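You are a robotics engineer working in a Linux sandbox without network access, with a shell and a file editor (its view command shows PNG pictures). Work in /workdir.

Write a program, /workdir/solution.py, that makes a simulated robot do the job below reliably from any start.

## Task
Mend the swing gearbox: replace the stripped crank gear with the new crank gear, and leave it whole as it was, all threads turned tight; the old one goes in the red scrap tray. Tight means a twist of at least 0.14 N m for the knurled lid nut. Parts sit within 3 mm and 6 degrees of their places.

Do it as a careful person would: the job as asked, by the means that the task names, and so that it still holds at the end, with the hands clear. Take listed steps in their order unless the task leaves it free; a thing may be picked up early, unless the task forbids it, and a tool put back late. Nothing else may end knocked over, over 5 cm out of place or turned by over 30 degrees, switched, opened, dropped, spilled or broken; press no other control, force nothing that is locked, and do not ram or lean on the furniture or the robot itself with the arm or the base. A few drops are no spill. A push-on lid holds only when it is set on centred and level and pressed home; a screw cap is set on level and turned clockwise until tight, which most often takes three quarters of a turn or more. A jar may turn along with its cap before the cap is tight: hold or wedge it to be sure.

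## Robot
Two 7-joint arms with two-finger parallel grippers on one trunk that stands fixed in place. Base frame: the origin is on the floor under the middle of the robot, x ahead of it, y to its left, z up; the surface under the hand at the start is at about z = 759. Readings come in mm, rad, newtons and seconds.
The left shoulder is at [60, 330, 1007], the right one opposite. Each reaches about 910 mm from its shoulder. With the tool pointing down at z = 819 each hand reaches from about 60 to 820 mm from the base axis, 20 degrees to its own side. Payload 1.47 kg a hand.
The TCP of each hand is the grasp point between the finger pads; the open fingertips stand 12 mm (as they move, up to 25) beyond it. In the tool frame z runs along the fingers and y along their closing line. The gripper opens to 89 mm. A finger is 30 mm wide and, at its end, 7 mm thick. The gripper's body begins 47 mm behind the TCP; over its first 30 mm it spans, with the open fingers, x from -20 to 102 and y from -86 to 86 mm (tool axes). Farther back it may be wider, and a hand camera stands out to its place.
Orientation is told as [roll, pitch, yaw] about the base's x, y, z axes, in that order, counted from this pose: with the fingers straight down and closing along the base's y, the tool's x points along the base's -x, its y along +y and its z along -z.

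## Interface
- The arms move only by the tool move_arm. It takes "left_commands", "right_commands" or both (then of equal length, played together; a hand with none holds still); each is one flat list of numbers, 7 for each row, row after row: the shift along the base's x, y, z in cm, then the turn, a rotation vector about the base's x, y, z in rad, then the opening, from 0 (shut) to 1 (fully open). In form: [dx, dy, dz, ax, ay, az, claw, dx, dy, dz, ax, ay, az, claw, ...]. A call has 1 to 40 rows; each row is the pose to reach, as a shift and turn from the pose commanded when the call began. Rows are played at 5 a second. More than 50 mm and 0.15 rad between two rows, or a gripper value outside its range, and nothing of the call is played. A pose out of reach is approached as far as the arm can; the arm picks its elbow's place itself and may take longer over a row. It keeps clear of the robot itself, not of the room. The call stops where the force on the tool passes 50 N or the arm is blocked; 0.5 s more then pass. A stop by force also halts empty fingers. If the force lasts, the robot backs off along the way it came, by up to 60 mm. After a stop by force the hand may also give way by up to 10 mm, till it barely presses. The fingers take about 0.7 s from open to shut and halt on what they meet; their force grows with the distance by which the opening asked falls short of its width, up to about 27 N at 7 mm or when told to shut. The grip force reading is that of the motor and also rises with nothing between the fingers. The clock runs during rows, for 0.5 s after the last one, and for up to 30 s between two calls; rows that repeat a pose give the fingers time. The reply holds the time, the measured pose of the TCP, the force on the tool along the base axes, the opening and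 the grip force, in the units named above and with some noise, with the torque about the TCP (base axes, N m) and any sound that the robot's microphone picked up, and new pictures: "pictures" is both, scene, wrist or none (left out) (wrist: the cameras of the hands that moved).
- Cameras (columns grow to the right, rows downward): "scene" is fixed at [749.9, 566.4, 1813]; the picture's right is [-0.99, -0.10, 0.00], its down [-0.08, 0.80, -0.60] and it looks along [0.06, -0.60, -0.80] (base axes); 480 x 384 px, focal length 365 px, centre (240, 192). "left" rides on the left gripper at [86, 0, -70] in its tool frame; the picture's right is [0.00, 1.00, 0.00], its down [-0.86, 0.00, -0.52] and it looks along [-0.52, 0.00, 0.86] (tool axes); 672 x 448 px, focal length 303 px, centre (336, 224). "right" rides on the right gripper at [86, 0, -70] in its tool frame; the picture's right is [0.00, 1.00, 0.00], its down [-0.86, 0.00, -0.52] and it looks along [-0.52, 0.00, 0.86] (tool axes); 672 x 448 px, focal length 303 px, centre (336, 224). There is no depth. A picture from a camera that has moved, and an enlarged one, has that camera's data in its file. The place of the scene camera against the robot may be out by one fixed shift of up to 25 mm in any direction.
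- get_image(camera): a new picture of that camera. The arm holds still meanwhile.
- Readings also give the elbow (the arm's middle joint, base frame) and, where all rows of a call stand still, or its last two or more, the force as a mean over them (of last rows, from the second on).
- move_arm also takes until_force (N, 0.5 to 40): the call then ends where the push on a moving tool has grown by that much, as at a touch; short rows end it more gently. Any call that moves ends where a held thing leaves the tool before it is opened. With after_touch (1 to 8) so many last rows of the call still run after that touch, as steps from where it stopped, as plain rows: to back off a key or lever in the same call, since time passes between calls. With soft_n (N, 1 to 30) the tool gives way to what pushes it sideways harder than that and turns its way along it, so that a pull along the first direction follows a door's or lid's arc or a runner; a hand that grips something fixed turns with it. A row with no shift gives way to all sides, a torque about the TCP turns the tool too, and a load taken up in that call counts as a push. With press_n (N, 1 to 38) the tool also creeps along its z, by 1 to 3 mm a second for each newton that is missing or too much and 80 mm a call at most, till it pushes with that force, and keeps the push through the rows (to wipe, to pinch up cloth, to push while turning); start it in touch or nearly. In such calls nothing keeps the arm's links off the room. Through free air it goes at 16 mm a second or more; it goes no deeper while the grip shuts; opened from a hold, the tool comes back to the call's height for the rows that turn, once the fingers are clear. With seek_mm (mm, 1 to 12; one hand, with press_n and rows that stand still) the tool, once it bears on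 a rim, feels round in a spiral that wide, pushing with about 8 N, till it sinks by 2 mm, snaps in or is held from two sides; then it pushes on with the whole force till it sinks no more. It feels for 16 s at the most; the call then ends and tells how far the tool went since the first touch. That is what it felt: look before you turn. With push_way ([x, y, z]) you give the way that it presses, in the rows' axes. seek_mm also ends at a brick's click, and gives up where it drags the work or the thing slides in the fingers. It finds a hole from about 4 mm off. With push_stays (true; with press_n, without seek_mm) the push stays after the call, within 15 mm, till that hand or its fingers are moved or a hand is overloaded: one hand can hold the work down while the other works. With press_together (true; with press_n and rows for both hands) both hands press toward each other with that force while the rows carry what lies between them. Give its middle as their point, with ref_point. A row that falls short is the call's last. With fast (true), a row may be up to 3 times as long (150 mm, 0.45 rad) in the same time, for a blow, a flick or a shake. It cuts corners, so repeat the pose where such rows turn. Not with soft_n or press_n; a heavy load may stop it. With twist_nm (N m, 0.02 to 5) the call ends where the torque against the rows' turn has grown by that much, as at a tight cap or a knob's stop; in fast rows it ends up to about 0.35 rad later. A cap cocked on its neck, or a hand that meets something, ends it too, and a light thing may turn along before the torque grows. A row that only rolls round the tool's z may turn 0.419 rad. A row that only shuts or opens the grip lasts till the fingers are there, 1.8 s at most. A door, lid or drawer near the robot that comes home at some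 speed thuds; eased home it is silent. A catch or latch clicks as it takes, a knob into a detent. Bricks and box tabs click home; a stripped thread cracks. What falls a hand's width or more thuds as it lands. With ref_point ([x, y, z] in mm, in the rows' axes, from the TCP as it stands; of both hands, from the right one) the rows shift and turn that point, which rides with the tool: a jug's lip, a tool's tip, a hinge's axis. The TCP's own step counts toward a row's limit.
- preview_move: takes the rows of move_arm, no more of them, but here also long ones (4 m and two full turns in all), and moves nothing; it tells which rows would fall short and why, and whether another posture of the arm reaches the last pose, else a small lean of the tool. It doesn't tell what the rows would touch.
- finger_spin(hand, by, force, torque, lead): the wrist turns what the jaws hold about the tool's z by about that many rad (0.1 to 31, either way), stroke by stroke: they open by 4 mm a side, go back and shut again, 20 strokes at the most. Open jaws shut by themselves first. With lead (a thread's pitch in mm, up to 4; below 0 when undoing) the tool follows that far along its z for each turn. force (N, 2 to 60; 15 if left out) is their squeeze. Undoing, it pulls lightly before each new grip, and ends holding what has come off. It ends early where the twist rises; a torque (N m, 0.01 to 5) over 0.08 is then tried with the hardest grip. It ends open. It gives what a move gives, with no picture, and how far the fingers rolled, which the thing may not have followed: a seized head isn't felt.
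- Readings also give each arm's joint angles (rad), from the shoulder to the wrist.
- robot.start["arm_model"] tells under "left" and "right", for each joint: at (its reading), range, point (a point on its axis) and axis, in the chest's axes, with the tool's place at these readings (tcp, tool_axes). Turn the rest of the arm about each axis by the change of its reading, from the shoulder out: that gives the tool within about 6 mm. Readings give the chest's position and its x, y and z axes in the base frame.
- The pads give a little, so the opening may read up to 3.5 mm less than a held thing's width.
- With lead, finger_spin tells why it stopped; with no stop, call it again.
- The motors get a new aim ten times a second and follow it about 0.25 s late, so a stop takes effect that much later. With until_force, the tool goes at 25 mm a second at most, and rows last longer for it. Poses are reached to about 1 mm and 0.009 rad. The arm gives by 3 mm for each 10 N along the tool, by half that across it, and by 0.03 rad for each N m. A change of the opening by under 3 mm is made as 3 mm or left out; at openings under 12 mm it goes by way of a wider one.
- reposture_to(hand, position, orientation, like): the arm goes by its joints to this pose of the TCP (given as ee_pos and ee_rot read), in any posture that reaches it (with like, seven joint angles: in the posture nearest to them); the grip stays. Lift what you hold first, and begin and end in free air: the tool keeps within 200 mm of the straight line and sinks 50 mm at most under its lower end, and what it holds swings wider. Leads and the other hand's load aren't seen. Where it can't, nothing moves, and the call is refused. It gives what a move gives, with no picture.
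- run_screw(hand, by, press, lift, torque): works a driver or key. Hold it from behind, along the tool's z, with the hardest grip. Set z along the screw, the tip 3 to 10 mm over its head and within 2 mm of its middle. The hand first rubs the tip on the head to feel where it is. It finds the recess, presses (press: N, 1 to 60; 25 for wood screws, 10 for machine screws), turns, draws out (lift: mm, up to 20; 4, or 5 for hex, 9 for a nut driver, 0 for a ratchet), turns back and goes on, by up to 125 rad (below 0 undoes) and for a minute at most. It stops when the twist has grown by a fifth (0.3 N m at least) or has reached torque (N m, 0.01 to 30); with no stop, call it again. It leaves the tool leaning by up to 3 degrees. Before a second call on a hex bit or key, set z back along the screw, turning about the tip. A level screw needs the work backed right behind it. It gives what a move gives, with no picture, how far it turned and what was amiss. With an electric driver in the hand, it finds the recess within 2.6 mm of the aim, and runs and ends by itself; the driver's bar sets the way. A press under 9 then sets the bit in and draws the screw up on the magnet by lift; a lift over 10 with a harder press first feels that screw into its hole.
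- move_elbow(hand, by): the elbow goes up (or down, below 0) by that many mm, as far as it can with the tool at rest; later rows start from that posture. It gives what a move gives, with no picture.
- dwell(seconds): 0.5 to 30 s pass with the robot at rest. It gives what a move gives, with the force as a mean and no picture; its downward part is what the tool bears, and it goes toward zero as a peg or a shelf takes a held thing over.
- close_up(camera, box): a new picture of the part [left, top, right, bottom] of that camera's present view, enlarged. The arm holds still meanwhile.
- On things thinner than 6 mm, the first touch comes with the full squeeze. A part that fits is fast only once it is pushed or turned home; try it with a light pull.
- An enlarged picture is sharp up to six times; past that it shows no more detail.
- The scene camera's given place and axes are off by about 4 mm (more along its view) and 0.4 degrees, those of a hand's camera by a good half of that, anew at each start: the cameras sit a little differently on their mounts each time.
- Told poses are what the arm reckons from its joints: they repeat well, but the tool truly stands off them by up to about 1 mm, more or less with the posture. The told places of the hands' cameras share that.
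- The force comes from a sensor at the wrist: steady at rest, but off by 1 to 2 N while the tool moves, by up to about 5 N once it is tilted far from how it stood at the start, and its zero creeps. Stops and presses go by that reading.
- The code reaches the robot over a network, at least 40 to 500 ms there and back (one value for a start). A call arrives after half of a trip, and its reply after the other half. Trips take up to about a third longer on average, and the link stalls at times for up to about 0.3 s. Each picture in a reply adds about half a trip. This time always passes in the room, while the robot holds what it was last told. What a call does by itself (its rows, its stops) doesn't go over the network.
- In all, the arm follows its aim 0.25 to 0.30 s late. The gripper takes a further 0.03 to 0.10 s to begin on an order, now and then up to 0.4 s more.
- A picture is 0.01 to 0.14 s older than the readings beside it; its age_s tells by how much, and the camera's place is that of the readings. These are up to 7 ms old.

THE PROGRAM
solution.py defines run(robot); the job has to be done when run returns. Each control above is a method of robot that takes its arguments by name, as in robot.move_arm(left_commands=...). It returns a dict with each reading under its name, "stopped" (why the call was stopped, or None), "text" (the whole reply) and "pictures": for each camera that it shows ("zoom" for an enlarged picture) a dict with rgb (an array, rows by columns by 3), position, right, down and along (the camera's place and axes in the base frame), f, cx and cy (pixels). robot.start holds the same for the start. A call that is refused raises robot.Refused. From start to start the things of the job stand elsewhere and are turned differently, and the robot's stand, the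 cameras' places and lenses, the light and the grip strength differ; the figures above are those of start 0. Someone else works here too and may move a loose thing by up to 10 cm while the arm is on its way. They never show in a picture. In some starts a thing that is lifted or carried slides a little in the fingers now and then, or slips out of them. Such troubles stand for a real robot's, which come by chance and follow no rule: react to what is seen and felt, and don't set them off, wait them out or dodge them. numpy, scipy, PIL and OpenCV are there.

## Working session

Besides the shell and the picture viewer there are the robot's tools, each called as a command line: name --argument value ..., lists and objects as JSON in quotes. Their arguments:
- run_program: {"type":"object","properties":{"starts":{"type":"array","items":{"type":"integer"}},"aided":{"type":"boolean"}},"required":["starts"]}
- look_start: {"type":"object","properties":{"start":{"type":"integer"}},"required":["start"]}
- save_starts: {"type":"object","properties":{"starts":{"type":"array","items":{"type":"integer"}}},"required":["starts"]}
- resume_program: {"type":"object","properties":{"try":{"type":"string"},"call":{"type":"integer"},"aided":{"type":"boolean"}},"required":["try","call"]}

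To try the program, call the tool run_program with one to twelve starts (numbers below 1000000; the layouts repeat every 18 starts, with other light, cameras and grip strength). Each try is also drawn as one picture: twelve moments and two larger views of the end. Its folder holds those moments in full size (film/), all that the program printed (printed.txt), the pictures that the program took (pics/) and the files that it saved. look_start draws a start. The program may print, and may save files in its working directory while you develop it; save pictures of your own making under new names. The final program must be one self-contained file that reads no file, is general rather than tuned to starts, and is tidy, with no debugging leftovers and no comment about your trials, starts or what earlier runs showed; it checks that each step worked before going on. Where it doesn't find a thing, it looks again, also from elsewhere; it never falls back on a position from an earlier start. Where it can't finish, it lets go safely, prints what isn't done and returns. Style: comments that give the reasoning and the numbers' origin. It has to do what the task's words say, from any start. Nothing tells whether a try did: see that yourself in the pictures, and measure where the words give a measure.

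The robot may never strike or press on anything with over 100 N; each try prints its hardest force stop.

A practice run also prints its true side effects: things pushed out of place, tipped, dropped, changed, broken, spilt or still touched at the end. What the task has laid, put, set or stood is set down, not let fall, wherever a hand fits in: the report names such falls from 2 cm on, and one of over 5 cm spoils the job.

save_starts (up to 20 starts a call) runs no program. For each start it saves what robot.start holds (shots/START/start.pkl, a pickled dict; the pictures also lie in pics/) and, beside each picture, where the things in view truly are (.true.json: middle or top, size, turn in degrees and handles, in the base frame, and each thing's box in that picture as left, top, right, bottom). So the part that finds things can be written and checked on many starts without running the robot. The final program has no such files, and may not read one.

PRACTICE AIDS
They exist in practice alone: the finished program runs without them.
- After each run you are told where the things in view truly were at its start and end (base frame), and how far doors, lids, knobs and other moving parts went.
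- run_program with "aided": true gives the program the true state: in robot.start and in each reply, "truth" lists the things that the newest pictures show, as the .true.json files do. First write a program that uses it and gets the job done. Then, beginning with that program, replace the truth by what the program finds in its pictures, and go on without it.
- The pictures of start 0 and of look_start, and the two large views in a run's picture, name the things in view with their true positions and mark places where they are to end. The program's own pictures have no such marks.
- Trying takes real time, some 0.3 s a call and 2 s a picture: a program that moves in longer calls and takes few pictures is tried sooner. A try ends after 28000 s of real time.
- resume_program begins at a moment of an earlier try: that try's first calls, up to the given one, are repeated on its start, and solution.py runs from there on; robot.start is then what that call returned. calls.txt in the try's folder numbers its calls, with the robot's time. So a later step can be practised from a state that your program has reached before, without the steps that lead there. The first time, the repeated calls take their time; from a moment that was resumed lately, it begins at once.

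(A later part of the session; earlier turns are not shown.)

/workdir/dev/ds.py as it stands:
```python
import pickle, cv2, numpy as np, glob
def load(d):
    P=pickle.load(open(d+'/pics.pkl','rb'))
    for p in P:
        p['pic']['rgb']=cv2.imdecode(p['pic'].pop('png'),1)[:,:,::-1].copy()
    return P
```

```bash
cd /workdir; cat src/c_bench.py src/d_arm.py
```

```text
# ---------------------------------------------------------------------------------------------
# What stands where
# ---------------------------------------------------------------------------------------------

class Bench:
    """The bench as heights on a grid in the gearbox frame, with the poses of the loose things."""

    CELL, HALF = 2, 450

    def __init__(self, frame, views):
        self.frame, self.level, self.where = frame, frame.p[2], {}
        across = np.arange(-self.HALF, self.HALF + 1, self.CELL)
        x, y = np.meshgrid(across, across, indexing='ij')
        self.cells = frame(np.dstack([x, y, 0 * x]).reshape(-1, 3)).reshape(x.shape + (3,))
        self.housing = np.zeros(x.shape, np.float32)
        for x0, x1, y0, y1, top in HOUSING:
            self.housing[(x >= x0) & (x <= x1) & (y >= y0) & (y <= y1)] = top
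        for x0, y0, top in PINS:
            self.housing[np.hypot(x - x0, y - y0) <= 2.6] = top
        self.known = self.within(self.housing > 0, 25)  # 25 mm for its shadow
        self.beside = self.within(self.housing > 0, 70) & ~self.known
        self.learn(views)

    def distance(self, mask):
        """For each cell, how far the nearest cell of the mask is."""
        return self.CELL * cv2.distanceTransform(np.uint8(~mask), cv2.DIST_L2, 5)

    def within(self, mask, radius):
        return self.distance(mask) <= radius

    def learn(self, views):
        """Notes where these views show bare bench top, and what that leaves unexplained."""
        for view in views:
            # The room's floor can have the bench's colour, but a sharp step lies between them:
            # so the bench is what is pale, smooth and in one piece with the gearbox's surroundings.
            logs = np.log(view.sample(np.float32(view.rgb), self.cells) + 6) - view.white
            tone = logs.mean(2)
            smooth = ndimage.gaussian_gradient_magnitude(tone, 1.5) < .012
            pale = (tone > -.5) & (np.ptp(ndimage.gaussian_filter(logs, (1, 1, 0)), axis=2) < .15)
            patches = ndimage.label(ndimage.binary_opening(smooth & pale, iterations=3))[0]
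            counts = np.bincount(patches[self.beside], minlength=patches.max() + 1)
            counts[0] = 0
            self.known |= self.within((counts > 300)[patches], 4) & view.sees(self.cells, 3)
        # Stains and specks under 24 mm are no obstacles, and pale patches elsewhere are no bench.
        patches = ndimage.label(~self.within(~self.within(self.known, 12), 12))[0]
        self.top = patches == patches[self.index(self.frame.p)]
        # Between the robot and the bench is only air. Anything else that isn't known counts as
        # an obstacle, and where it is over 110 mm across, as a tall one (or the bench's end).
        bearing = np.int32(np.degrees(np.arctan2(self.cells[..., 1], self.cells[..., 0])))
        ranges, front = length(self.cells[..., :2]), np.full(361, np.inf)
        np.minimum.at(front, bearing[self.top], ranges[self.top])
        self.clutter = ~self.top & (ranges > ndimage.maximum_filter1d(front, 5, mode='wrap')[bearing] + 30)
        self.tall = self.within(self.distance(~self.clutter) > 55, 60)

    def index(self, points):
        cells = np.rint((self.frame.local(points)[..., :2] + self.HALF) / self.CELL).astype(int)
        cells = np.clip(cells, 0, len(self.housing) - 1)
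        return cells[..., 0], cells[..., 1]

    def footprint(self, thing, pose):
        points, heights = pose(thing.shape.points), np.zeros_like(self.housing)
        np.maximum.at(heights, self.index(points), points[:, 2] - self.level)
        return ndimage.grey_closing(heights, 3)

    def note(self, thing, pose):
        """Notes where a thing was seen, which also accounts for the bench that it hides."""
        self.where[thing] = pose
        if np.abs(pose(thing.shape.middle)[2] - self.level) < 20:
            self.known |= self.within(self.footprint(thing, pose) > 0, 8)
            self.learn([])

    def block(self, point):
        """Notes that something unseen stands at this place."""
        self.known &= length(self.cells - point) > 30
        self.learn([])

    def solids(self, without=None):
        return np.max([self.housing] + [self.footprint(thing, pose)
                                        for thing, pose in self.where.items() if thing is not without], 0)

    def obstacles(self, without=None, margin=4, tall=500):
        """Heights to keep above, widened by margin. Small unknown things count as 30 mm high."""
        heights = np.maximum(self.solids(without), np.where(self.tall, tall, 30 * self.clutter))
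        size = 2 * (margin // self.CELL) + 1
        return cv2.dilate(np.float32(heights), cv2.getStructuringElement(cv2.MORPH_ELLIPSE, (size, size)))

    def gap(self, heights, points):
        """By how much the lowest of these points clears the heights."""
        return (points[..., 2] - self.level - heights[self.index(points)]).min(-1)

    def supports(self, part):
        """The broad surfaces on which a part could lie; a pose off by 2 mm still meets them."""
        return ndimage.grey_erosion(self.solids(part), 3)

    def doubt(self, part):
        """A function that rates how unlikely it is for the part to lie in a pose."""
        supports = self.supports(part)

        def rate(pose):
            if part is LID and length(self.frame.local(pose(part.shape.middle)) - 48 * UP) < 9:
                return 2.  # that is the open box itself, which has the lid's size and colour
            return np.clip(.03 * (abs(self.gap(supports, pose(part.shape.points))) - 3), 0, .3)
        return rate

    def rest(self, part, pose):
        """A seen pose made tidy: level if it nearly is, and lying on what is under it."""
        shape = part.shape
        level = pose.tilt < 2.5 / shape.radius
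        if isinstance(shape, Shell):
            axes = turn(UP, pose.heading) if level else pose.R
        else:  # a round part's y is taken level, as the best line to close the fingers along
            axes = self.frame.R if level else \
                turn(UP, np.arctan2(pose.axis[1], pose.axis[0])) @ turn(Y, pose.tilt)
        pose = pose.about(shape.middle, axes)
        gap = self.gap(self.supports(part), pose(shape.points))
        return pose + UP * (-gap if abs(gap) < 4.5 else 0)

    def room(self, floor, without):
        """For each cell of the bench top (floor 0) or the tray's floor, the free room round it."""
        return self.distance(~self.top | (np.abs(self.solids(without) - floor) > 2))


# ---------------------------------------------------------------------------------------------
# An arm with its camera
# ---------------------------------------------------------------------------------------------

STRETCH = 640  # from the shoulder to the wrist's hinge; the arm is straight at 649
TWIST = 2.65  # the last joint ends at 3.1 either way; the elbow's swing adds up to 0.4
LEAN = 1.15  # leant further, the gripper's body would meet the bench before the fingertips
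GENTLE = 3  # the least touch that stands out from the 1 to 2 N misread in motion


class Arm:
    def __init__(self, robot, side):
        self.robot, self.side, self.sign = robot, side, 1 if side == 'left' else -1
        self.shoulder = np.array(robot.start['chest position']) + [60, 330 * self.sign, 0]
        self.held = self.load = None  # the part in the fingers, and its pose in the tool frame
        self.white = self.shift = None  # the camera's calibration
        self.read(robot.start)
        self.claw = self.opening / OPEN
        picture = robot.start['pictures'][side]
        axes = np.array([picture['right'], picture['down'], picture['along']]).T
        self.mount = self.tool.inverse() * Pose(picture['position'], axes)
        self.lens = picture['f'], np.array([picture['cx'], picture['cy']])

    def read(self, reply):
        """Takes in a reply's readings, and notices if the held part is gone."""
        turned = Rotation.from_euler('xyz', reply[self.side + '_ee_rot']).as_matrix()
        self.tool = Pose(reply[self.side + '_ee_pos'], turned @ DOWN)
        self.opening = reply[self.side + '_width']
        self.roll = self.sign * reply[self.side + '_joint angles'][6]
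        self.stopped = reply.get('stopped') or ''
        if self.held and ('left the tool' in self.stopped or self.opening < 6):
            self.held = None
            raise Setback('it slipped out of the fingers')

    # Reach

    def bearing(self, point):
        return np.arctan2(point[..., 1] - self.shoulder[1], point[..., 0] - self.shoulder[0])

    def twist(self, tool):
        """About where the last joint stands: zero with the camera pointing away from the arm."""
        return wrap(yaw_and_lean(tool)[0] - self.bearing(tool.p) - PI)

    def stretch(self, tool):
        """The wrist's hinge lies 247 mm behind the TCP and 76 mm off the tool's axis (arm model)."""
        way = tool.p - 247 * tool.axis - self.shoulder
        return np.hypot((way * tool.axis).sum(-1), length(np.cross(way, tool.axis)) - 76)

    def reaches(self, tool):
        """Whether the hand gets to these poses, and to 60 mm over them."""
        stretch = np.maximum(self.stretch(tool), self.stretch(tool + 60 * UP))
        return (stretch < STRETCH) & (np.abs(self.twist(tool)) < TWIST) & (tool.tilt > PI - LEAN)

    def drawn_in(self, tool):
        """This pose, brought as much nearer to the shoulder as it takes to reach it."""
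        nearer = tool + np.arange(0, 300, 2)[:, None] * (turn(UP, self.bearing(tool.p)) @ -X)
        return nearer[np.argmax(self.stretch(nearer) < STRETCH)]

    # Motion

    def route(self, goals, step=45, angle=.14):
        """Poses through these goals in steps that fit a row, with a halt at each goal."""
        start, poses = self.tool, []
        twist = self.roll + wrap(self.twist(start) - self.roll)
        for goal in goals:
            (yaw, lean), (last_yaw, last_lean) = yaw_and_lean(start), yaw_and_lean(goal)
            sweep = wrap(last_yaw - yaw)
            twist += sweep - wrap(self.bearing(goal.p) - self.bearing(start.p))
            if abs(twist) > PI and abs(sweep) > .3:  # the short way would pass the joint's end
                sweep, twist = sweep - 2 * PI * np.sign(twist), wrap(twist)
            count = 1 + int(max(length(goal.p - start.p) / step,
                                (abs(sweep) + length(last_lean - lean)) / angle))
            poses += [Pose(start.p + share * (goal.p - start.p),
                           hand_axes(yaw + share * sweep, lean + share * (last_lean - lean)))
                      for share in np.arange(1, count + 1) / count] + [goal]
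            start = goal
        return poses

    def commands(self, poses):
        """Rows are reckoned from the measured pose, so that errors don't add up."""
        rows = [[*(pose.p - self.tool.p) / 10,
                 *Rotation.from_matrix(pose.R @ self.tool.R.T).as_rotvec(), self.claw]
                for pose in poses]
        return {self.side + '_commands': np.ravel(rows).tolist()}

    def play(self, poses, **options):
        for first in range(0, len(poses), 40):
            reply = self.robot.move_arm(**self.commands(poses[first:first + 40]), **options)
            self.read(reply)
            if 'out of reach' in reply['text']:
                self.stopped = 'out of reach'
            if self.stopped:
                return

    def move(self, *goals, opening=None):
        """Through free air."""
        if opening is not None:
            self.claw = min(opening / OPEN, 1)
        self.play(self.route(goals))
        if self.stopped:
            raise Setback('the arm was stopped: ' + self.stopped)

    def misses(self, goal):
        """How far the tool is from a goal: distance and angle."""
        angle = Rotation.from_matrix(goal.R @ self.tool.R.T).magnitude()
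        return length(goal.p - self.tool.p), angle

    def align(self, goal):
        """Gets there exactly: a move leaves about 1 mm, which one or two more take away."""
        for _ in range(3):
            distance, angle = self.misses(goal)
            if distance < .5 and angle < .008:
                return
            self.move(goal)
        distance, angle = self.misses(goal)
        if distance > 3 or angle > .05:
            raise Setback('the hand does not get there')

    def feel(self, goal, force=GENTLE):
        """Goes slowly toward a goal until it touches. Tells how far short it stopped."""
        self.play(self.route([goal], step=3), until_force=force)
        return self.misses(goal)[0]

    def press(self, force, **options):
        self.play([self.tool] * 3, press_n=force, **options)

    def set_jaws(self, opening):
        self.claw = min(opening / OPEN, 1)
        self.play([self.tool] * 3)

    def spin(self, **options):
        """Turns the nut stroke by stroke until that stops; one call may not have enough strokes."""
        for _ in range(4):
            self.read(self.robot.finger_spin(hand=self.side, **options))
            self.claw = self.opening / OPEN
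            if self.stopped:
                break
        return self.stopped

    def can_follow(self, goals):
        poses = self.route(goals, step=150, angle=.5)[:40]
        return 'fall short' not in self.robot.preview_move(**self.commands(poses))['text']

    # Camera

    def snapshot(self):
        return self.robot.get_image(camera=self.side)['pictures'][self.side], self.tool, self.opening

    def view(self, picture, tool, opening):
        return View(picture, self.white, tool, opening, self.shift)

    def close_up(self, point, zoom):
        focal, centre = self.lens
        seen = (self.tool * self.mount).local(point)
        half = centre / zoom
        corner = np.clip(centre + focal * seen[:2] / seen[2], half, 2 * centre - half) - half
        box = np.concatenate([corner, corner + 2 * half]).astype(int).tolist()
        picture = self.robot.close_up(camera=self.side, box=box)['pictures']['zoom']
        return self.view(picture, self.tool, self.opening)
```

```bash
cd /workdir; sed -n 1,420p src/e_job.py
```

```text
# ---------------------------------------------------------------------------------------------
# Ways to hold a part
# ---------------------------------------------------------------------------------------------

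def plain_grip(part, spin):
    """The tool's pose in the part's frame for the grip from above in which the part is fitted."""
    return Pose(UP * part.grip_height, hand_axes(spin))


@functools.lru_cache(None)
def slanted_grips(part):
    """For each of the part's holds: all tool poses (in the part's frame) that put the pads on it
    without fouling the rest of the part, their width, and a cost for being shallow or off centre."""
    found = []
    spins = around(16)[:8] if isinstance(part.shape, Round) else [0]
    for point, closing, width in part.holds:
        square = turn(swing(Y, closing)) @ DOWN
        spin, slant, flip, aside, depth = grid(spins, around(48), [0, PI], [0, -7, 7], [14, 9, 5]).T
        axes = turn(UP, spin) @ turn(closing, slant) @ square @ turn(UP, flip)
        tip = fingertip(width)
        grips = Pose(point, axes) * Pose(np.stack([-aside, 0 * aside, depth - tip], 1))
        x, y, z = np.moveaxis(grips.inverse()(part.shape.points[::3]), -1, 0)
        in_the_way = (np.abs(x) < 16) & (z < tip + 2) & (np.abs(y) > width / 2 + 2)
        clear = ~(in_the_way | (z < -35)).any(1)  # the gripper's body begins at z = -47
        found.append((grips[clear], width, (np.abs(aside) / 45 + (14 - depth) / 40)[clear]))
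    return found


# Directions in a part's frame that may point up when it is let go, from upright to upside down.
UPS = np.vstack([UP] + [turn(UP, around(16)) @ turn(Y, np.radians(degrees)) @ UP
                        for degrees in (8, 16, 25, 35, 45, 60, 75, 90, 105, 120)])


def best_rests(part, grips, opening):
    """For each grip, how nearly upright the part can be set down in it before the hand meets the
    bench: the direction that is then up, and a cost, which is infinite if there is none."""
    floor = (part.shape.points @ UPS.T).min(0)
    lowest = np.array([(grip(hand_points(opening)) @ UPS.T).min(0) for grip in grips])
    lean = np.arccos(np.clip(-grips.axis @ UPS.T, -1, 1))
    cost = 3 * np.arccos(UPS[:, 2]) + lean ** 2 / 2
    cost[(lowest < floor + 1.5) | (lean > LEAN)] = np.inf
    return UPS[cost.argmin(1)], cost.min(1)


# ---------------------------------------------------------------------------------------------
# The job
# ---------------------------------------------------------------------------------------------

BENCH_GUESS = np.array([550., 0., 759.])  # the middle of the robot's reach, at the told height
SEEN = .95  # a thing scores 1.2 to 1.8 where it is (see judge), and far less where it isn't
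APPROACH = 45  # the last stretch to a grip runs straight along the fingers, and begins with a look
TIGHT = .25  # N m on the nut: well over the 0.14 asked, and under the 0.39 at which the pads slip

# Wide looks: a point on the bench (gearbox frame) and a turn of the hand. The first round covers
# the work place, the others see behind the gearbox and farther out.
LOOKS = [[(-120, 0, 0), (40, 0, 0)],
         [(120, 40, PI), (-80, -40, PI)],
         [(-40, -120, PI / 2), (-40, 160, -PI / 2), (-230, 0, -PI / 2), (140, -80, PI / 2)]]


class Job:
    def __init__(self, robot):
        self.robot = robot
        self.arms = [Arm(robot, 'left'), Arm(robot, 'right')]
        self.main = self.arm = None  # the arm that does the job, and the one now at work
        self.frame = self.bench = None
        self.spin = 0  # the main hand's yaw at the gearbox, in the gearbox frame
        self.home = {}  # each part's pose in the gearbox, as measured before it is taken off

    def steps(self):
        return [('find the gearbox, the tray and the new gear', self.survey),
                ('pull the knob off', lambda: self.take_off(KNOB)),
                ('unscrew the lid nut', lambda: self.take_off(NUT)),
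                ('lift the lid off', lambda: self.take_off(LID)),
                ('lift the worm wheel out', lambda: self.take_off(WHEEL)),
                ('put the stripped gear into the scrap tray', self.scrap),
                ('fit the new crank gear', lambda: self.put_on(NEW_GEAR)),
                ('fit the worm wheel', lambda: self.put_on(WHEEL)),
                ('fit the lid', lambda: self.put_on(LID)),
                ('screw the lid nut tight', lambda: self.put_on(NUT)),
                ('push the knob home', lambda: self.put_on(KNOB))]

    def persist(self, task, step):
        """Does a step. After a setback it sets aside what it holds and begins the step anew."""
        for _ in range(7):
            try:
                if self.arm and self.arm.held:
                    self.set_aside()
                return step()
            except Setback as setback:
                print(f'{task}: {setback}; trying again')
        raise Stuck('it went wrong too often')

    # Getting about

    def travel(self, goal, opening=None):
        """Goes up, across and down to a pose, with hand and load 12 mm over all in their way."""
        arm = self.arm
        start = arm.tool
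        if self.bench is None:  # the hands are then still far above everything
            return arm.move(arm.drawn_in(goal), opening=opening)
        points = [hand_points(round(width)) for width in (arm.opening, opening or arm.opening)]
        points = np.vstack(points + ([arm.load(arm.held.shape.points)] if arm.held else []))
        heights = self.bench.obstacles(tall=30)
        safe = 12 + max(pose.p[2] - self.bench.gap(heights, pose(points))
                        for pose in [start] + arm.route([goal], step=8, angle=.08))

        def above(pose):
            """Straight up as far as the arm is sure to reach, then nearer to it if need be."""
            rise = safe - pose.p[2]
            return [arm.drawn_in(pose + UP * step) for step in sorted({min(rise, 60), rise})
                    if step > 0]
        if above(start):
            arm.move(*above(start))
        arm.move(*above(goal)[::-1], goal, opening=opening)

    def viewpoint(self, point, distance, yaw, opening):
        """A clear pose from which the tool points at a place: from above, or leant if it is far."""
        arm = self.arm
        bearing = arm.bearing(point)
        yaw = bearing + PI + np.clip(wrap(yaw - bearing - PI), -TWIST, TWIST)
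        for lean in np.arange(0, .9, .1):
            axes = hand_axes(yaw, turn(UP, bearing) @ -Y * lean)
            pose = Pose(point - distance * axes[:, 2], axes)
            if self.bench:
                gap = self.bench.gap(self.bench.obstacles(tall=30), pose(hand_points(round(opening))))
                pose = pose + UP * max(0, 15 - gap)
            if arm.stretch(pose) < STRETCH:
                break
        return arm.drawn_in(pose)

    def withdraw(self, arm):
        """Takes a hand back beside the trunk, where it is out of the other's way and view."""
        self.arm = arm
        place = arm.shoulder + [190, 90 * arm.sign, 90]
        twist = np.clip(arm.roll, -2, 2)
        self.travel(Pose(place, hand_axes(arm.bearing(place) + PI + twist)), OPEN)

    def use(self, arm):
        if arm is not self.arm:
            self.withdraw(self.arm)
            self.arm = arm
            if arm.white is None:
                self.look_around(LOOKS[0])

    # Finding things

    def look_around(self, looks):
        """Wide views from 290 mm up. The first ones of a camera also serve to calibrate it."""
        arm, shots = self.arm, []
        for x, y, spin in looks:
            yaw = self.frame.heading + self.spin + spin
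            self.travel(self.viewpoint(self.frame([x, y, 0]), 290, yaw, OPEN), OPEN)
            shots.append(arm.snapshot())
        if arm.white is None:
            arm.white = bench_colour(shots[0][0]['rgb'])
            arm.shift = camera_shift([picture for picture, _, _ in shots], shots[0][1])
        views = [arm.view(*shot) for shot in shots]
        if self.bench:
            self.bench.learn(views)
        return views

    def look_closely(self, point, distance, zoom):
        """Three views of a place. The camera rides beside the tool, so turning the hand moves it."""
        views = []
        for twist in np.array([2.1, 0, -2.1]) * np.copysign(1, self.arm.roll):
            yaw = self.arm.bearing(point) + PI + twist
            self.travel(self.viewpoint(point, distance, yaw, OPEN), OPEN)
            views.append(self.arm.close_up(point, zoom))
        return views

    def inspect(self, part, pose, reach, spread):
        """Fits a part near a pose in one new close view. None if it isn't there like that."""
        view = self.arm.close_up(pose(part.shape.middle), 1.8 if part is LID else 3.3)
        spread = np.array(spread) * [1, 1, 1, 1, 1, part is LID]
        found = fit(part, [view], [pose], reach, spread)[0]
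        return found if judge(part, found, [view]) > SEEN else None

    def first_sight(self):
        """The gearbox's rough pose, and the views that show it. If the first pictures don't, the
        hands spread out and turn, so that their fingers hide other parts of the bench."""
        pictures = dict(self.robot.start['pictures'])
        for attempt in range(3):
            views = [View(pictures[arm.side], bench_colour(pictures[arm.side]['rgb']),
                          arm.tool, arm.opening) for arm in self.arms]
            scene = View(pictures['scene'], bench_colour(pictures['scene']['rgb']))
            floors = BENCH_GUESS[2] + np.arange(-75, 76, 25)
            frame, score = find_gearbox(views + [scene], BENCH_GUESS, 700, floors, 12)
            if score > .25:
                return frame, views
            for arm in self.arms:
                place = arm.shoulder + [400, (150 * attempt - 130) * arm.sign, 130]
                arm.move(Pose(place, hand_axes(arm.bearing(place) + arm.sign * (1 - attempt * 2.))))
                pictures[arm.side] = arm.snapshot()[0]
            pictures['scene'] = self.robot.get_image(camera='scene')['pictures']['scene']
        raise Stuck('the gearbox is nowhere to be seen')

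    def choose_arm(self, views):
        """The arm that must reach the gearbox from above and has the least stretch to the rest.
        Its camera best points away from the motor."""
        loose = [blobs(thing, views, self.frame.p, 260, self.frame.p[2], 1)[0] * [1, 1, 0]
                 + UP * self.frame.p[2] for thing in (NEW_GEAR, TRAY)]

        def cost(choice):
            arm, spin = choice
            at_seats = Pose(self.frame([KNOB.seat, NUT.seat]) + 30 * UP,
                            hand_axes(self.frame.heading + spin))
            stretch = max(arm.stretch(at_seats).max(), arm.stretch(Pose(loose, DOWN)).max())
            return stretch + 1000 * (not arm.reaches(at_seats).all()) + 40 * spin
        self.main, self.spin = min(((arm, spin) for arm in self.arms for spin in (0, PI)), key=cost)

    def measure_gearbox(self, views, level=None):
        """Knob and nut sit on the long shaft and the stud, and so give the gearbox frame."""
        feet = []
        for part in (KNOB, NUT):
            slack = level is None
            pose = fit(part, views, [Pose(self.frame(part.seat))], [12, 12, 20 * slack],
                       [3, 3, 3 * slack, 0, 0, 0])[0]
            if judge(part, pose, views) < .8:  # lower than SEEN, as views from afar differ a little
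                raise Setback(f'the {part.name} does not show on the gearbox')
            feet.append(pose.p)
        seen, drawn = feet[0] - feet[1], KNOB.seat - NUT.seat
        axes = turn(UP, np.arctan2(seen[1], seen[0]) - np.arctan2(drawn[1], drawn[0]))
        self.frame = Pose(np.mean(feet, 0) - axes @ (KNOB.seat + NUT.seat) / 2, axes)

    def touch_bench(self):
        """The bench's height: pictures tell it to 2 mm, a touch with the shut fingers to 0.5."""
        arm, bench = self.arm, self.bench
        spots = bench.cells[::5, ::5][bench.room(0, None)[::5, ::5] > 35]
        spots = spots[np.argsort(length(spots - self.frame.p))]
        tools = Pose(spots + UP * fingertip(0), hand_axes(self.frame.heading + self.spin))
        heights = bench.obstacles()
        for tool in tools[arm.reaches(tools)]:
            if bench.gap(heights, tool(hand_points(0))) > -1:
                self.travel(tool + 15 * UP, 0)
                if 1 < arm.feel(tool + -8 * UP, force=2) < 15:
                    arm.play([arm.tool])
                    return arm.tool.p[2] - fingertip(0)
                break
        return bench.level

    def survey(self):
        self.bench = None
        self.frame, first_views = self.first_sight()
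        self.choose_arm(first_views)
        self.withdraw(next(arm for arm in self.arms if arm is not self.main))
        self.arm = self.main
        wide = self.look_around(LOOKS[0])
        floors = self.frame.p[2] + np.arange(-40, 41, 8)
        self.frame, _ = find_gearbox(wide, self.frame.p, 40, floors, 5)
        close = self.look_closely(self.frame([-8, 0, 85]), 70, 2)
        self.measure_gearbox(close)
        self.map_bench(wide + first_views)
        self.frame = self.frame + UP * (self.touch_bench() - self.bench.level)
        self.measure_gearbox(close, self.frame.p[2])
        self.map_bench(wide + first_views)
        self.find_tray(wide)
        self.find(NEW_GEAR, wide)

    def map_bench(self, views):
        self.bench = Bench(self.frame, views)
        for part in (KNOB, NUT, LID, WHEEL, OLD_GEAR):
            self.bench.where[part] = self.frame * Pose(part.seat)

    def sightings(self, thing, views=None):
        """Yields places where the thing may be, with the wide views; takes more as they run out."""
        tried = []
        for looks in LOOKS:
            views = views if views and looks is LOOKS[0] else (views or []) + self.look_around(looks)
            for place in blobs(thing, views, self.frame([-30, 20, 0]), 300, self.bench.level, 3):
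                if all(length(place - other) > thing.bulk for other in tried):
                    tried.append(place)
                    yield place, views
        raise Stuck(f'the {thing.name} is nowhere to be seen')

    def fit_tray(self, views, place):
        foot = [place[0], place[1], self.bench.level]
        guesses = [Pose(foot, turn(UP, yaw)) for yaw in around(36)[:18]]
        poses = fit(TRAY, views, guesses, [30, 30, 0], [8, 8, 0, 0, 0, .15], keep=2)
        score, pose = max(((judge(TRAY, pose, views), pose) for pose in poses), key=lambda x: x[0])
        self.bench.where.pop(TRAY, None)
        if score > .8:
            self.bench.note(TRAY, pose)
        return TRAY in self.bench.where

    def find_tray(self, views=None):
        for place, views in self.sightings(TRAY, views):
            if self.fit_tray(views, place):
                return

    def find(self, part, views=None):
        """Searches for a part, wherever and whichever way up it lies."""
        bench = self.bench
        for place, _ in self.sightings(part, views):
            close = self.look_closely(place, *((110, 1.7) if part is LID else (80, 3)))
            place = blobs(part, close, place, 2 * part.bulk, bench.level, 1)[0]
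            pose, score = recognise(part, close, place, bench.doubt(part))
            if score > .75:  # lower than SEEN, as the gearbox may hide it from one side
                return bench.note(part, bench.rest(part, pose))

    def locate(self, part):
        if part not in self.bench.where:
            self.find(part)
        return self.bench.where[part]

    # Planning

    def on_pin(self, part, pose):
        offset = self.frame.local(pose.p) - part.seat
        return length(offset[:2]) < 3 and -4 < offset[2] < part.pin - part.seat[2] + 1 and pose.tilt < .1

    def clear_grips(self, part, tools, opening, margin):
        """Which of these tool poses the open hand can come down to without touching anything."""
        heights, points = self.bench.obstacles(part, margin), hand_points(opening)
        clear = np.ones(len(tools.p), bool)
        for back in np.linspace(0, APPROACH, 4):
            clear[clear] = self.bench.gap(heights, (tools[clear] * Pose(-back * UP))(points)) > 1
        return clear

    def plain_way(self, part):
        """The plain grip in which the main arm can take the part as it stands, or None."""
        arm, pose = self.main, self.locate(part)
        if self.on_pin(part, pose):
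            return plain_grip(part, self.spin)
        if pose.tilt > 0:
            return None
        grips = plain_grip(part, self.spin + (around(24) if part is not LID else np.zeros(1)))
        grips = grips[arm.reaches(pose * grips)]
        turning = np.abs(arm.twist(pose * grips) - arm.twist(self.frame * plain_grip(part, self.spin)))
        for margin in (10, 4):
            clear = self.clear_grips(part, pose * grips, part.opening, margin)
            if clear.any():
                return grips[clear][np.argmin(turning[clear])]
        return None

    def slanted_ways(self, part):
        """Ways to take a part as it lies and set it down more upright or nearer, best first."""
        pose, ways = self.locate(part), []
        for arm in self.arms:
            for grips, width, costs in slanted_grips(part):
                reached = arm.reaches(pose * grips)
                grips, costs = grips[reached], costs[reached] + .6 * (arm is not self.main)
                # In a tight corner the fingers come with less room to spare, at a cost.
                for spare, margin, extra in ((16, 6, 0), (12, 2, .4), (8, 0, 1)):
                    opening = round(width + spare)
                    clear = self.clear_grips(part, pose * grips, opening, margin)
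                    if clear.any():
                        ups, cost = best_rests(part, grips[clear], opening)
                        cost += costs[clear] + extra + (PI - (pose * grips[clear]).tilt) ** 2 / 2
                        best = peaks(grips[clear].R.reshape(-1, 9), -cost, .25, 12)
                        ways += [(cost[i], arm, grips[clear][i], opening, width, ups[i]) for i in best]
                    grips, costs = grips[~clear], costs[~clear]
        return [way[1:] for way in sorted(ways, key=lambda way: way[0])]

    def resting_place(self, arm, part, grip, opening, up, origin, floor=0):
        """The best pose in which to let go of a part, with its direction `up` pointing up: on the
        bench or, with floor, in the tray. origin is the tool's pose from which it is carried."""
        bench, shape = self.bench, part.shape
        room, pitch = bench.room(floor, part), 2 if floor else 6
        spots = bench.cells[::pitch, ::pitch][room[::pitch, ::pitch] > part.bulk]
        spots = spots[length(spots - self.frame.p) < 330]
        upright = Pose([0, 0, 0], turn(swing(up, UP)))
        foot = -upright(shape.middle) * [1, 1, 0] + UP * (floor - upright(shape.points)[:, 2].min())
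        poses = Pose(spots[:, None], turn(UP, self.frame.heading + around(24))) * (upright + foot)
        poses = poses[arm.reaches(poses * grip)]
        tools = poses * grip
        free = room[bench.index(poses(shape.points[::len(shape.points) // 70]))].min(1)
        to_edge = bench.distance(~bench.top)[bench.index(poses.p)]
        # A short carry with little turning, to a roomy place that is well within reach and far
        # enough from the bench's edge for a round part to topple or roll a little.
        cost = (length(tools.p - origin.p) + 15 * np.abs(arm.twist(tools) - arm.twist(origin))
                + 6 * np.maximum(35 - free, 0) + 2 * np.maximum(90 - to_edge, 0)
                + np.maximum(arm.stretch(tools) - 560, 0) / 2)
        if not floor:
            next_grip = Pose(poses.p + UP * part.grip_height, poses.R @ hand_axes(self.spin))
            handy = self.main.reaches(next_grip) if part is LID and up[2] > .95 else \
                self.main.stretch(Pose(next_grip.p + 60 * UP, DOWN)) < STRETCH - 5
            cost += 1000 * ~handy
        heights, points = bench.obstacles(part, 6), hand_points(opening)
        for i in np.argsort(np.where(free > 6, cost, np.inf))[:min(500, (free > 6).sum())]:
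            if bench.gap(heights, tools[i](points)) > .5:
                return poses[i]
        return None

    # Handling

    def take(self, part, grip, opening, width):
        """Looks at the part once more from close by, grips it and lifts it free."""
        arm, bench = self.arm, self.bench
        pose = bench.where[part]
        self.travel(pose * grip * Pose(-APPROACH * UP), opening)
        loose = .06 * (pose.tilt > 0)
        pose = self.inspect(part, pose, [8, 8, 0], [2, 2, 15 * loose, loose, loose, .05])
        del bench.where[part]
        if pose is None:
            raise Setback(f'the {part.name} is not where it was')
        pinned = self.on_pin(part, pose)
        if pinned and part not in self.home:
            self.home[part] = pose
        tool = pose * grip
        arm.align(tool * Pose(-30 * UP))
        if arm.feel(tool, force=5) > 4:
            arm.move(arm.tool * Pose(-30 * UP))
            raise Setback(f'the fingers met something on their way to the {part.name}')
        if part is NUT and pinned:
            if 'come off' not in arm.spin(by=-30, lead=-.8, force=30):
                arm.set_jaws(opening)
                raise Setback('the nut has not come off its thread')
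            pose = pose + UP * (arm.tool.p[2] - tool.p[2])
        arm.set_jaws(0)
        if abs(arm.opening - width) > 4:
            arm.set_jaws(opening)
            arm.move(arm.tool * Pose(-30 * UP))
            raise Setback(f'the fingers did not close on the {part.name}')
        # The fingers have centred it between them. While it still rests where it stood, a picture
        # shows how far ahead it sits in them.
        load = arm.tool.inverse() * pose
        pose = arm.tool * Pose(load.p * [1, 0, 1] if not loose else load.p, load.R)
        pose = self.inspect(part, pose, [4, 4, 0], [1, 1, 15 * loose, loose, loose, .03]) or pose
        arm.held, arm.load = part, arm.tool.inverse() * pose
```

```bash
cd /workdir; sed -n 420,640p src/e_job.py; cat dev/nv.py; ls dev runs | head -120
```

```text
        arm.held, arm.load = part, arm.tool.inverse() * pose
        arm.release_opening = opening
        rise = self.frame.p[2] + part.pin + 6 - pose.p[2] if pinned else 10
        # The knob takes 5 N to pull off; three times that means that the part is caught.
        if arm.feel(arm.tool + UP * rise, force=16) > 4:
            self.let_go(None)
            raise Setback(f'the {part.name} is caught')

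    def let_go(self, pose):
        """Opens and backs away. pose is where the part stays, or None if that has to be seen."""
        arm = self.arm
        part, arm.held = arm.held, None
        arm.set_jaws(arm.release_opening)
        if pose is not None:
            self.bench.where[part] = pose
        arm.move(arm.tool * Pose(-APPROACH * UP))

    def set_down(self, pose):
        """Lowers the held part until it is felt to rest, and only then lets go."""
        arm, part = self.arm, self.arm.held
        tool = pose * arm.load.inverse()
        self.travel(tool + 25 * UP)
        short = arm.feel(tool + -10 * UP) - 10
        if short > 3:  # it may have slid down in the fingers, but a real touch also holds firm
            short = arm.feel(tool + -10 * UP) - 10
        if short > 12:
            self.bench.block(pose.p)
            raise Setback(f'something is in the way under the {part.name}')
        # From under 10 degrees even the slim knob and nut fall onto their feet.
        self.let_go(self.bench.rest(part, Pose(pose.p, turn(swing(pose.axis, UP)) @ pose.R))
                    if pose.tilt < .17 else None)

    def set_aside(self):
        """Sets the held part down on a free place of the bench."""
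        arm, part = self.arm, self.arm.held
        grip = arm.load.inverse()
        ups, _ = best_rests(part, grip[None], arm.release_opening)
        pose = self.resting_place(arm, part, grip, arm.release_opening, ups[0], arm.tool)
        if pose is None:
            raise Stuck(f'there is no room to set the {part.name} down')
        self.set_down(pose)

    def shift(self, part):
        """Takes a part that has fallen over or is out of the main arm's plain reach, in whatever
        grip and hand will do, and sets it down as upright and handy as that grip allows."""
        for arm, grip, opening, width, up in self.slanted_ways(part)[:60]:
            tool = self.bench.where[part] * grip
            pose = self.resting_place(arm, part, grip, opening, up, tool)
            if pose is None:
                continue
            self.use(arm)
            goals = [tool * Pose(-APPROACH * UP), tool, tool + 60 * UP, pose * grip + 60 * UP, pose * grip]
            if arm.can_follow(goals):
                self.take(part, grip, opening, width)
                return self.set_down(pose)
        del self.bench.where[part]
        raise Setback(f'there is no way to take hold of the {part.name}')

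    def make_ready(self, part, on_bench=False):
        """Sees to it that the part stands where the main arm can take it; returns that grip."""
        for _ in range(4):  # one shift turns a part by about 90 degrees
            grip = self.plain_way(part)
            if grip is not None and not (on_bench and self.locate(part).p[2] > self.bench.level + 2):
                return grip
            self.shift(part)
        raise Setback(f'the {part.name} will not stand up')

    def pick_up(self, part):
        grip = self.make_ready(part)
        self.use(self.main)
        self.take(part, grip, part.opening, part.width)

    def insert(self, part, home):
        """Slips the held part onto its pin, down to its seat or to where it has to be driven."""
        arm = self.arm
        axes = home.R @ hand_axes(self.spin)
        seat = home.p[2]
        tip = seat + part.pin - part.seat[2]

        def tool_at(height):
            return Pose([*home.p[:2], height] - axes @ arm.load.p, axes)

        def foot():
            return (arm.tool * arm.load).p[2]

        def check_grip():
            """A part slides in the fingers along its own axis, if at all."""
            pose = self.inspect(part, arm.tool * arm.load, [0, 0, 8], [.4, .4, 3, .03, .03, 0])
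            if pose is None or pose.tilt > .09:
                raise Setback(f'the {part.name} does not sit straight in the fingers')
            arm.load = arm.tool.inverse() * pose

        self.travel(tool_at(max(tip, self.frame.p[2] + PINS[-1][2]) + 14))
        check_grip()
        arm.align(tool_at(foot()))
        arm.feel(tool_at(tip + 4))
        arm.align(tool_at(foot()))
        # The nut's thread begins 3.5 mm over its seat, and the knob's snap 2 mm over it.
        enough = seat + {NUT: 5.5, KNOB: 4}.get(part, 1.5)
        arm.feel(tool_at(seat - 3))
        if foot() > enough:
            arm.press(6, seek_mm=3)
            arm.feel(arm.tool + UP * (seat - 3 - foot()))
        if foot() > enough:
            check_grip()
        if foot() > enough:
            arm.feel(arm.tool + UP * (tip + 6 - foot()), force=16)
            raise Setback(f'the {part.name} does not go down on its pin')

    def tighten(self):
        """Returns whether the nut took the torque. The jaws let go of it between the strokes."""
        self.arm.held = None
        outcome = self.arm.spin(by=30, lead=.8, force=25, torque=TIGHT)
        slipped_at = re.search(r'at about ([\d.]+) N m', outcome)  # weak pads may give up earlier
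        return 'rose to the torque' in outcome or bool(slipped_at and float(slipped_at[1]) > .18)

    def push_knob(self, home):
        """The pads would slide along the knob, so the shut fingertips press on its top."""
        top = Pose(home.p + UP * (KNOB.shape.height + fingertip(0)), home.R @ hand_axes(self.spin))
        self.arm.set_jaws(0)
        self.arm.feel(top + -3 * UP)
        self.arm.press(20)

    # The steps

    def take_off(self, part):
        if self.on_pin(part, self.locate(part)):
            self.pick_up(part)
            self.set_aside()
        self.make_ready(part, on_bench=True)

    def scrap(self):
        arm, bench = self.main, self.bench
        if TRAY not in bench.where:
            self.find_tray()
        self.pick_up(OLD_GEAR)
        yaw = yaw_and_lean(arm.tool)[0]
        self.travel(self.viewpoint(bench.where[TRAY].p, 140, yaw, arm.opening))
        if not self.fit_tray([arm.view(*arm.snapshot())], bench.where[TRAY].p):
            raise Setback('the tray is not where it was')
        # To reach a far tray the hand leans, and the gear comes down on its rim first.
        for lean in (0, .2, -.2, .4, -.4, .6, -.6):
            grip = arm.load.inverse()
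            up = turn(grip.R[:, 1], lean) @ UP
            pose = self.resting_place(arm, OLD_GEAR, grip, OLD_GEAR.opening, up, arm.tool, TRAY_FLOOR)
            if pose is not None:
                break
        else:
            raise Setback('the tray is out of reach')
        self.set_down(pose)
        place = self.locate(OLD_GEAR)(OLD_GEAR.shape.middle)
        self.travel(self.viewpoint(place, 130, yaw_and_lean(self.arm.tool)[0], OPEN), OPEN)
        if self.inspect(OLD_GEAR, bench.where[OLD_GEAR], [8, 8, 0], [2, 2, 0, 0, 0, 0]) is None:
            self.find(OLD_GEAR)
        if not self.fit_tray([self.arm.view(*self.arm.snapshot())], bench.where[TRAY].p):
            self.find_tray()
        offset = bench.where[TRAY].local(bench.where[OLD_GEAR](OLD_GEAR.shape.middle))
        if (np.abs(offset) > [42, 32, 28]).any():
            raise Setback('the stripped gear does not lie in the tray')

    def put_on(self, part):
        arm = self.main
        home = self.home.get(OLD_GEAR if part is NEW_GEAR else part) or self.frame * Pose(part.seat)
        self.pick_up(part)
        self.insert(part, home)
        fast = part is not NUT or self.tighten()
        self.let_go(None)
        self.bench.where[part] = home
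        if part is KNOB:
            self.push_knob(home)
        # Seen as before it was taken off, a part on its pin shows its height to a fraction of a mm.
        self.travel(home * plain_grip(part, self.spin) + APPROACH * UP, part.opening)
        pose = self.inspect(part, home, [0, 0, 8], [.5, .5, 3, .04, .04, .03])
        if pose is None or length(pose.p - home.p) > 1.6 or pose.tilt > .07:
            del self.bench.where[part]
            raise Setback(f'the {part.name} does not sit right')
        if not fast:
            raise Setback('the nut did not get tight')

    def finish(self):
        """Leaves the hands empty and clear, whatever has happened."""
        for step in (self.set_aside, lambda: self.withdraw(self.arm)):
            try:
                if self.arm and (self.arm.held or step != self.set_aside):
                    step()
            except (Setback, Stuck, self.robot.Refused) as trouble:
                print(f'While clearing away: {trouble}')


def run(robot):
    job = Job(robot)
    steps = job.steps()
    try:
        while steps:
            job.persist(*steps[0])
            steps.pop(0)
        print('The gearbox is mended.')
    except (Stuck, robot.Refused) as trouble:
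        print(f'Giving up: {trouble}. Not done: ' + '; '.join(task for task, _ in steps) + '.')
    job.finish()
import sys,glob,time,json,pickle; sys.path.insert(0,'dev')
from ds import load; from mont import mont
import os
for f in sorted(glob.glob('src/[a-z]_*.py')): exec(compile(open(f).read(),f,'exec'))
np.set_printoptions(suppress=True,precision=2,linewidth=200)
PARTS=dict(knob=KNOB,nut=NUT,lid=LID,wheel=WHEEL,old=OLD_GEAR,new=NEW_GEAR,tray=TRAY)
NAMES=dict(knob='swing knob',nut='knurled lid nut',lid='gearbox lid',wheel='worm wheel',old='stripped crank gear',new='new crank gear',tray='red scrap tray')
def tool_of(pos,rot): return Pose(pos,Rotation.from_euler('xyz',rot).as_matrix()@DOWN)
def tool(p): return tool_of(p['pos'],p['rot'])
def tr(p,n):
    o=[o for o in p['truth'] if o['name']==NAMES[n]]; return o[0] if o else None
def truth(p,n):
    o=tr(p,n)
    return o and Pose(np.array(o['centre'])-PARTS[n].shape.middle,turn(UP,np.radians(o['yaw'])))
RUNS=sorted(glob.glob('runs/02[34]_*'))
def setup(d):
    P=load(d); C=[p for p in P if p['tag']=='survey']
    shift=camera_shift([p['pic'] for p in C],tool(C[0])); white=bench_colour(C[0]['pic']['rgb'])
    return P,(lambda p:View(p['pic'],white,tool(p),p['width'],shift)),shift
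def draw(v,items,tag='',gam=.6):
    im=(255*(v.rgb[:,:,::-1]/255.)**gam).astype('u1').copy()
    for s,q in items:
        for x in v.project(q(Outline(s,q,v).points)): cv2.circle(im,(int(round(x[0]*16)),int(round(x[1]*16))),16,(0,0,255),-1,cv2.LINE_AA,4)
    cv2.putText(im,tag,(4,22),0,0.7,(255,0,255),2); return im
dev:
aided.py
aided2.py
cal.pkl
cal2.pkl
drop.py
ds.py
dv.py
e1.py
ev.py
lib0.py
mont.py
nv.py
vis.py

runs:
002_start0
003_start0
004_start0
005_start0
006_start0
007_start0
008_start0
009_start0
010_start0
011_start0
012_start0
013_start0
014_start0
015_start0
016_start0
017_start0
018_start0
019_start0
020_start0
021_start0
021_start2
021_start4
021_start5
022_start0
022_start2
022_start4
022_start5
023_start0
023_start1
023_start3
023_start4
023_start6
023_start7
024_start10
024_start11
024_start12
024_start13
024_start14
024_start15
024_start16
024_start17
024_start20
024_start23
024_start8
024_start9
025_start21
025_start32
025_start34
025_start35
025_start38
025_start39
025_start41
025_start46
026_start8
027_start8
028_start0
```

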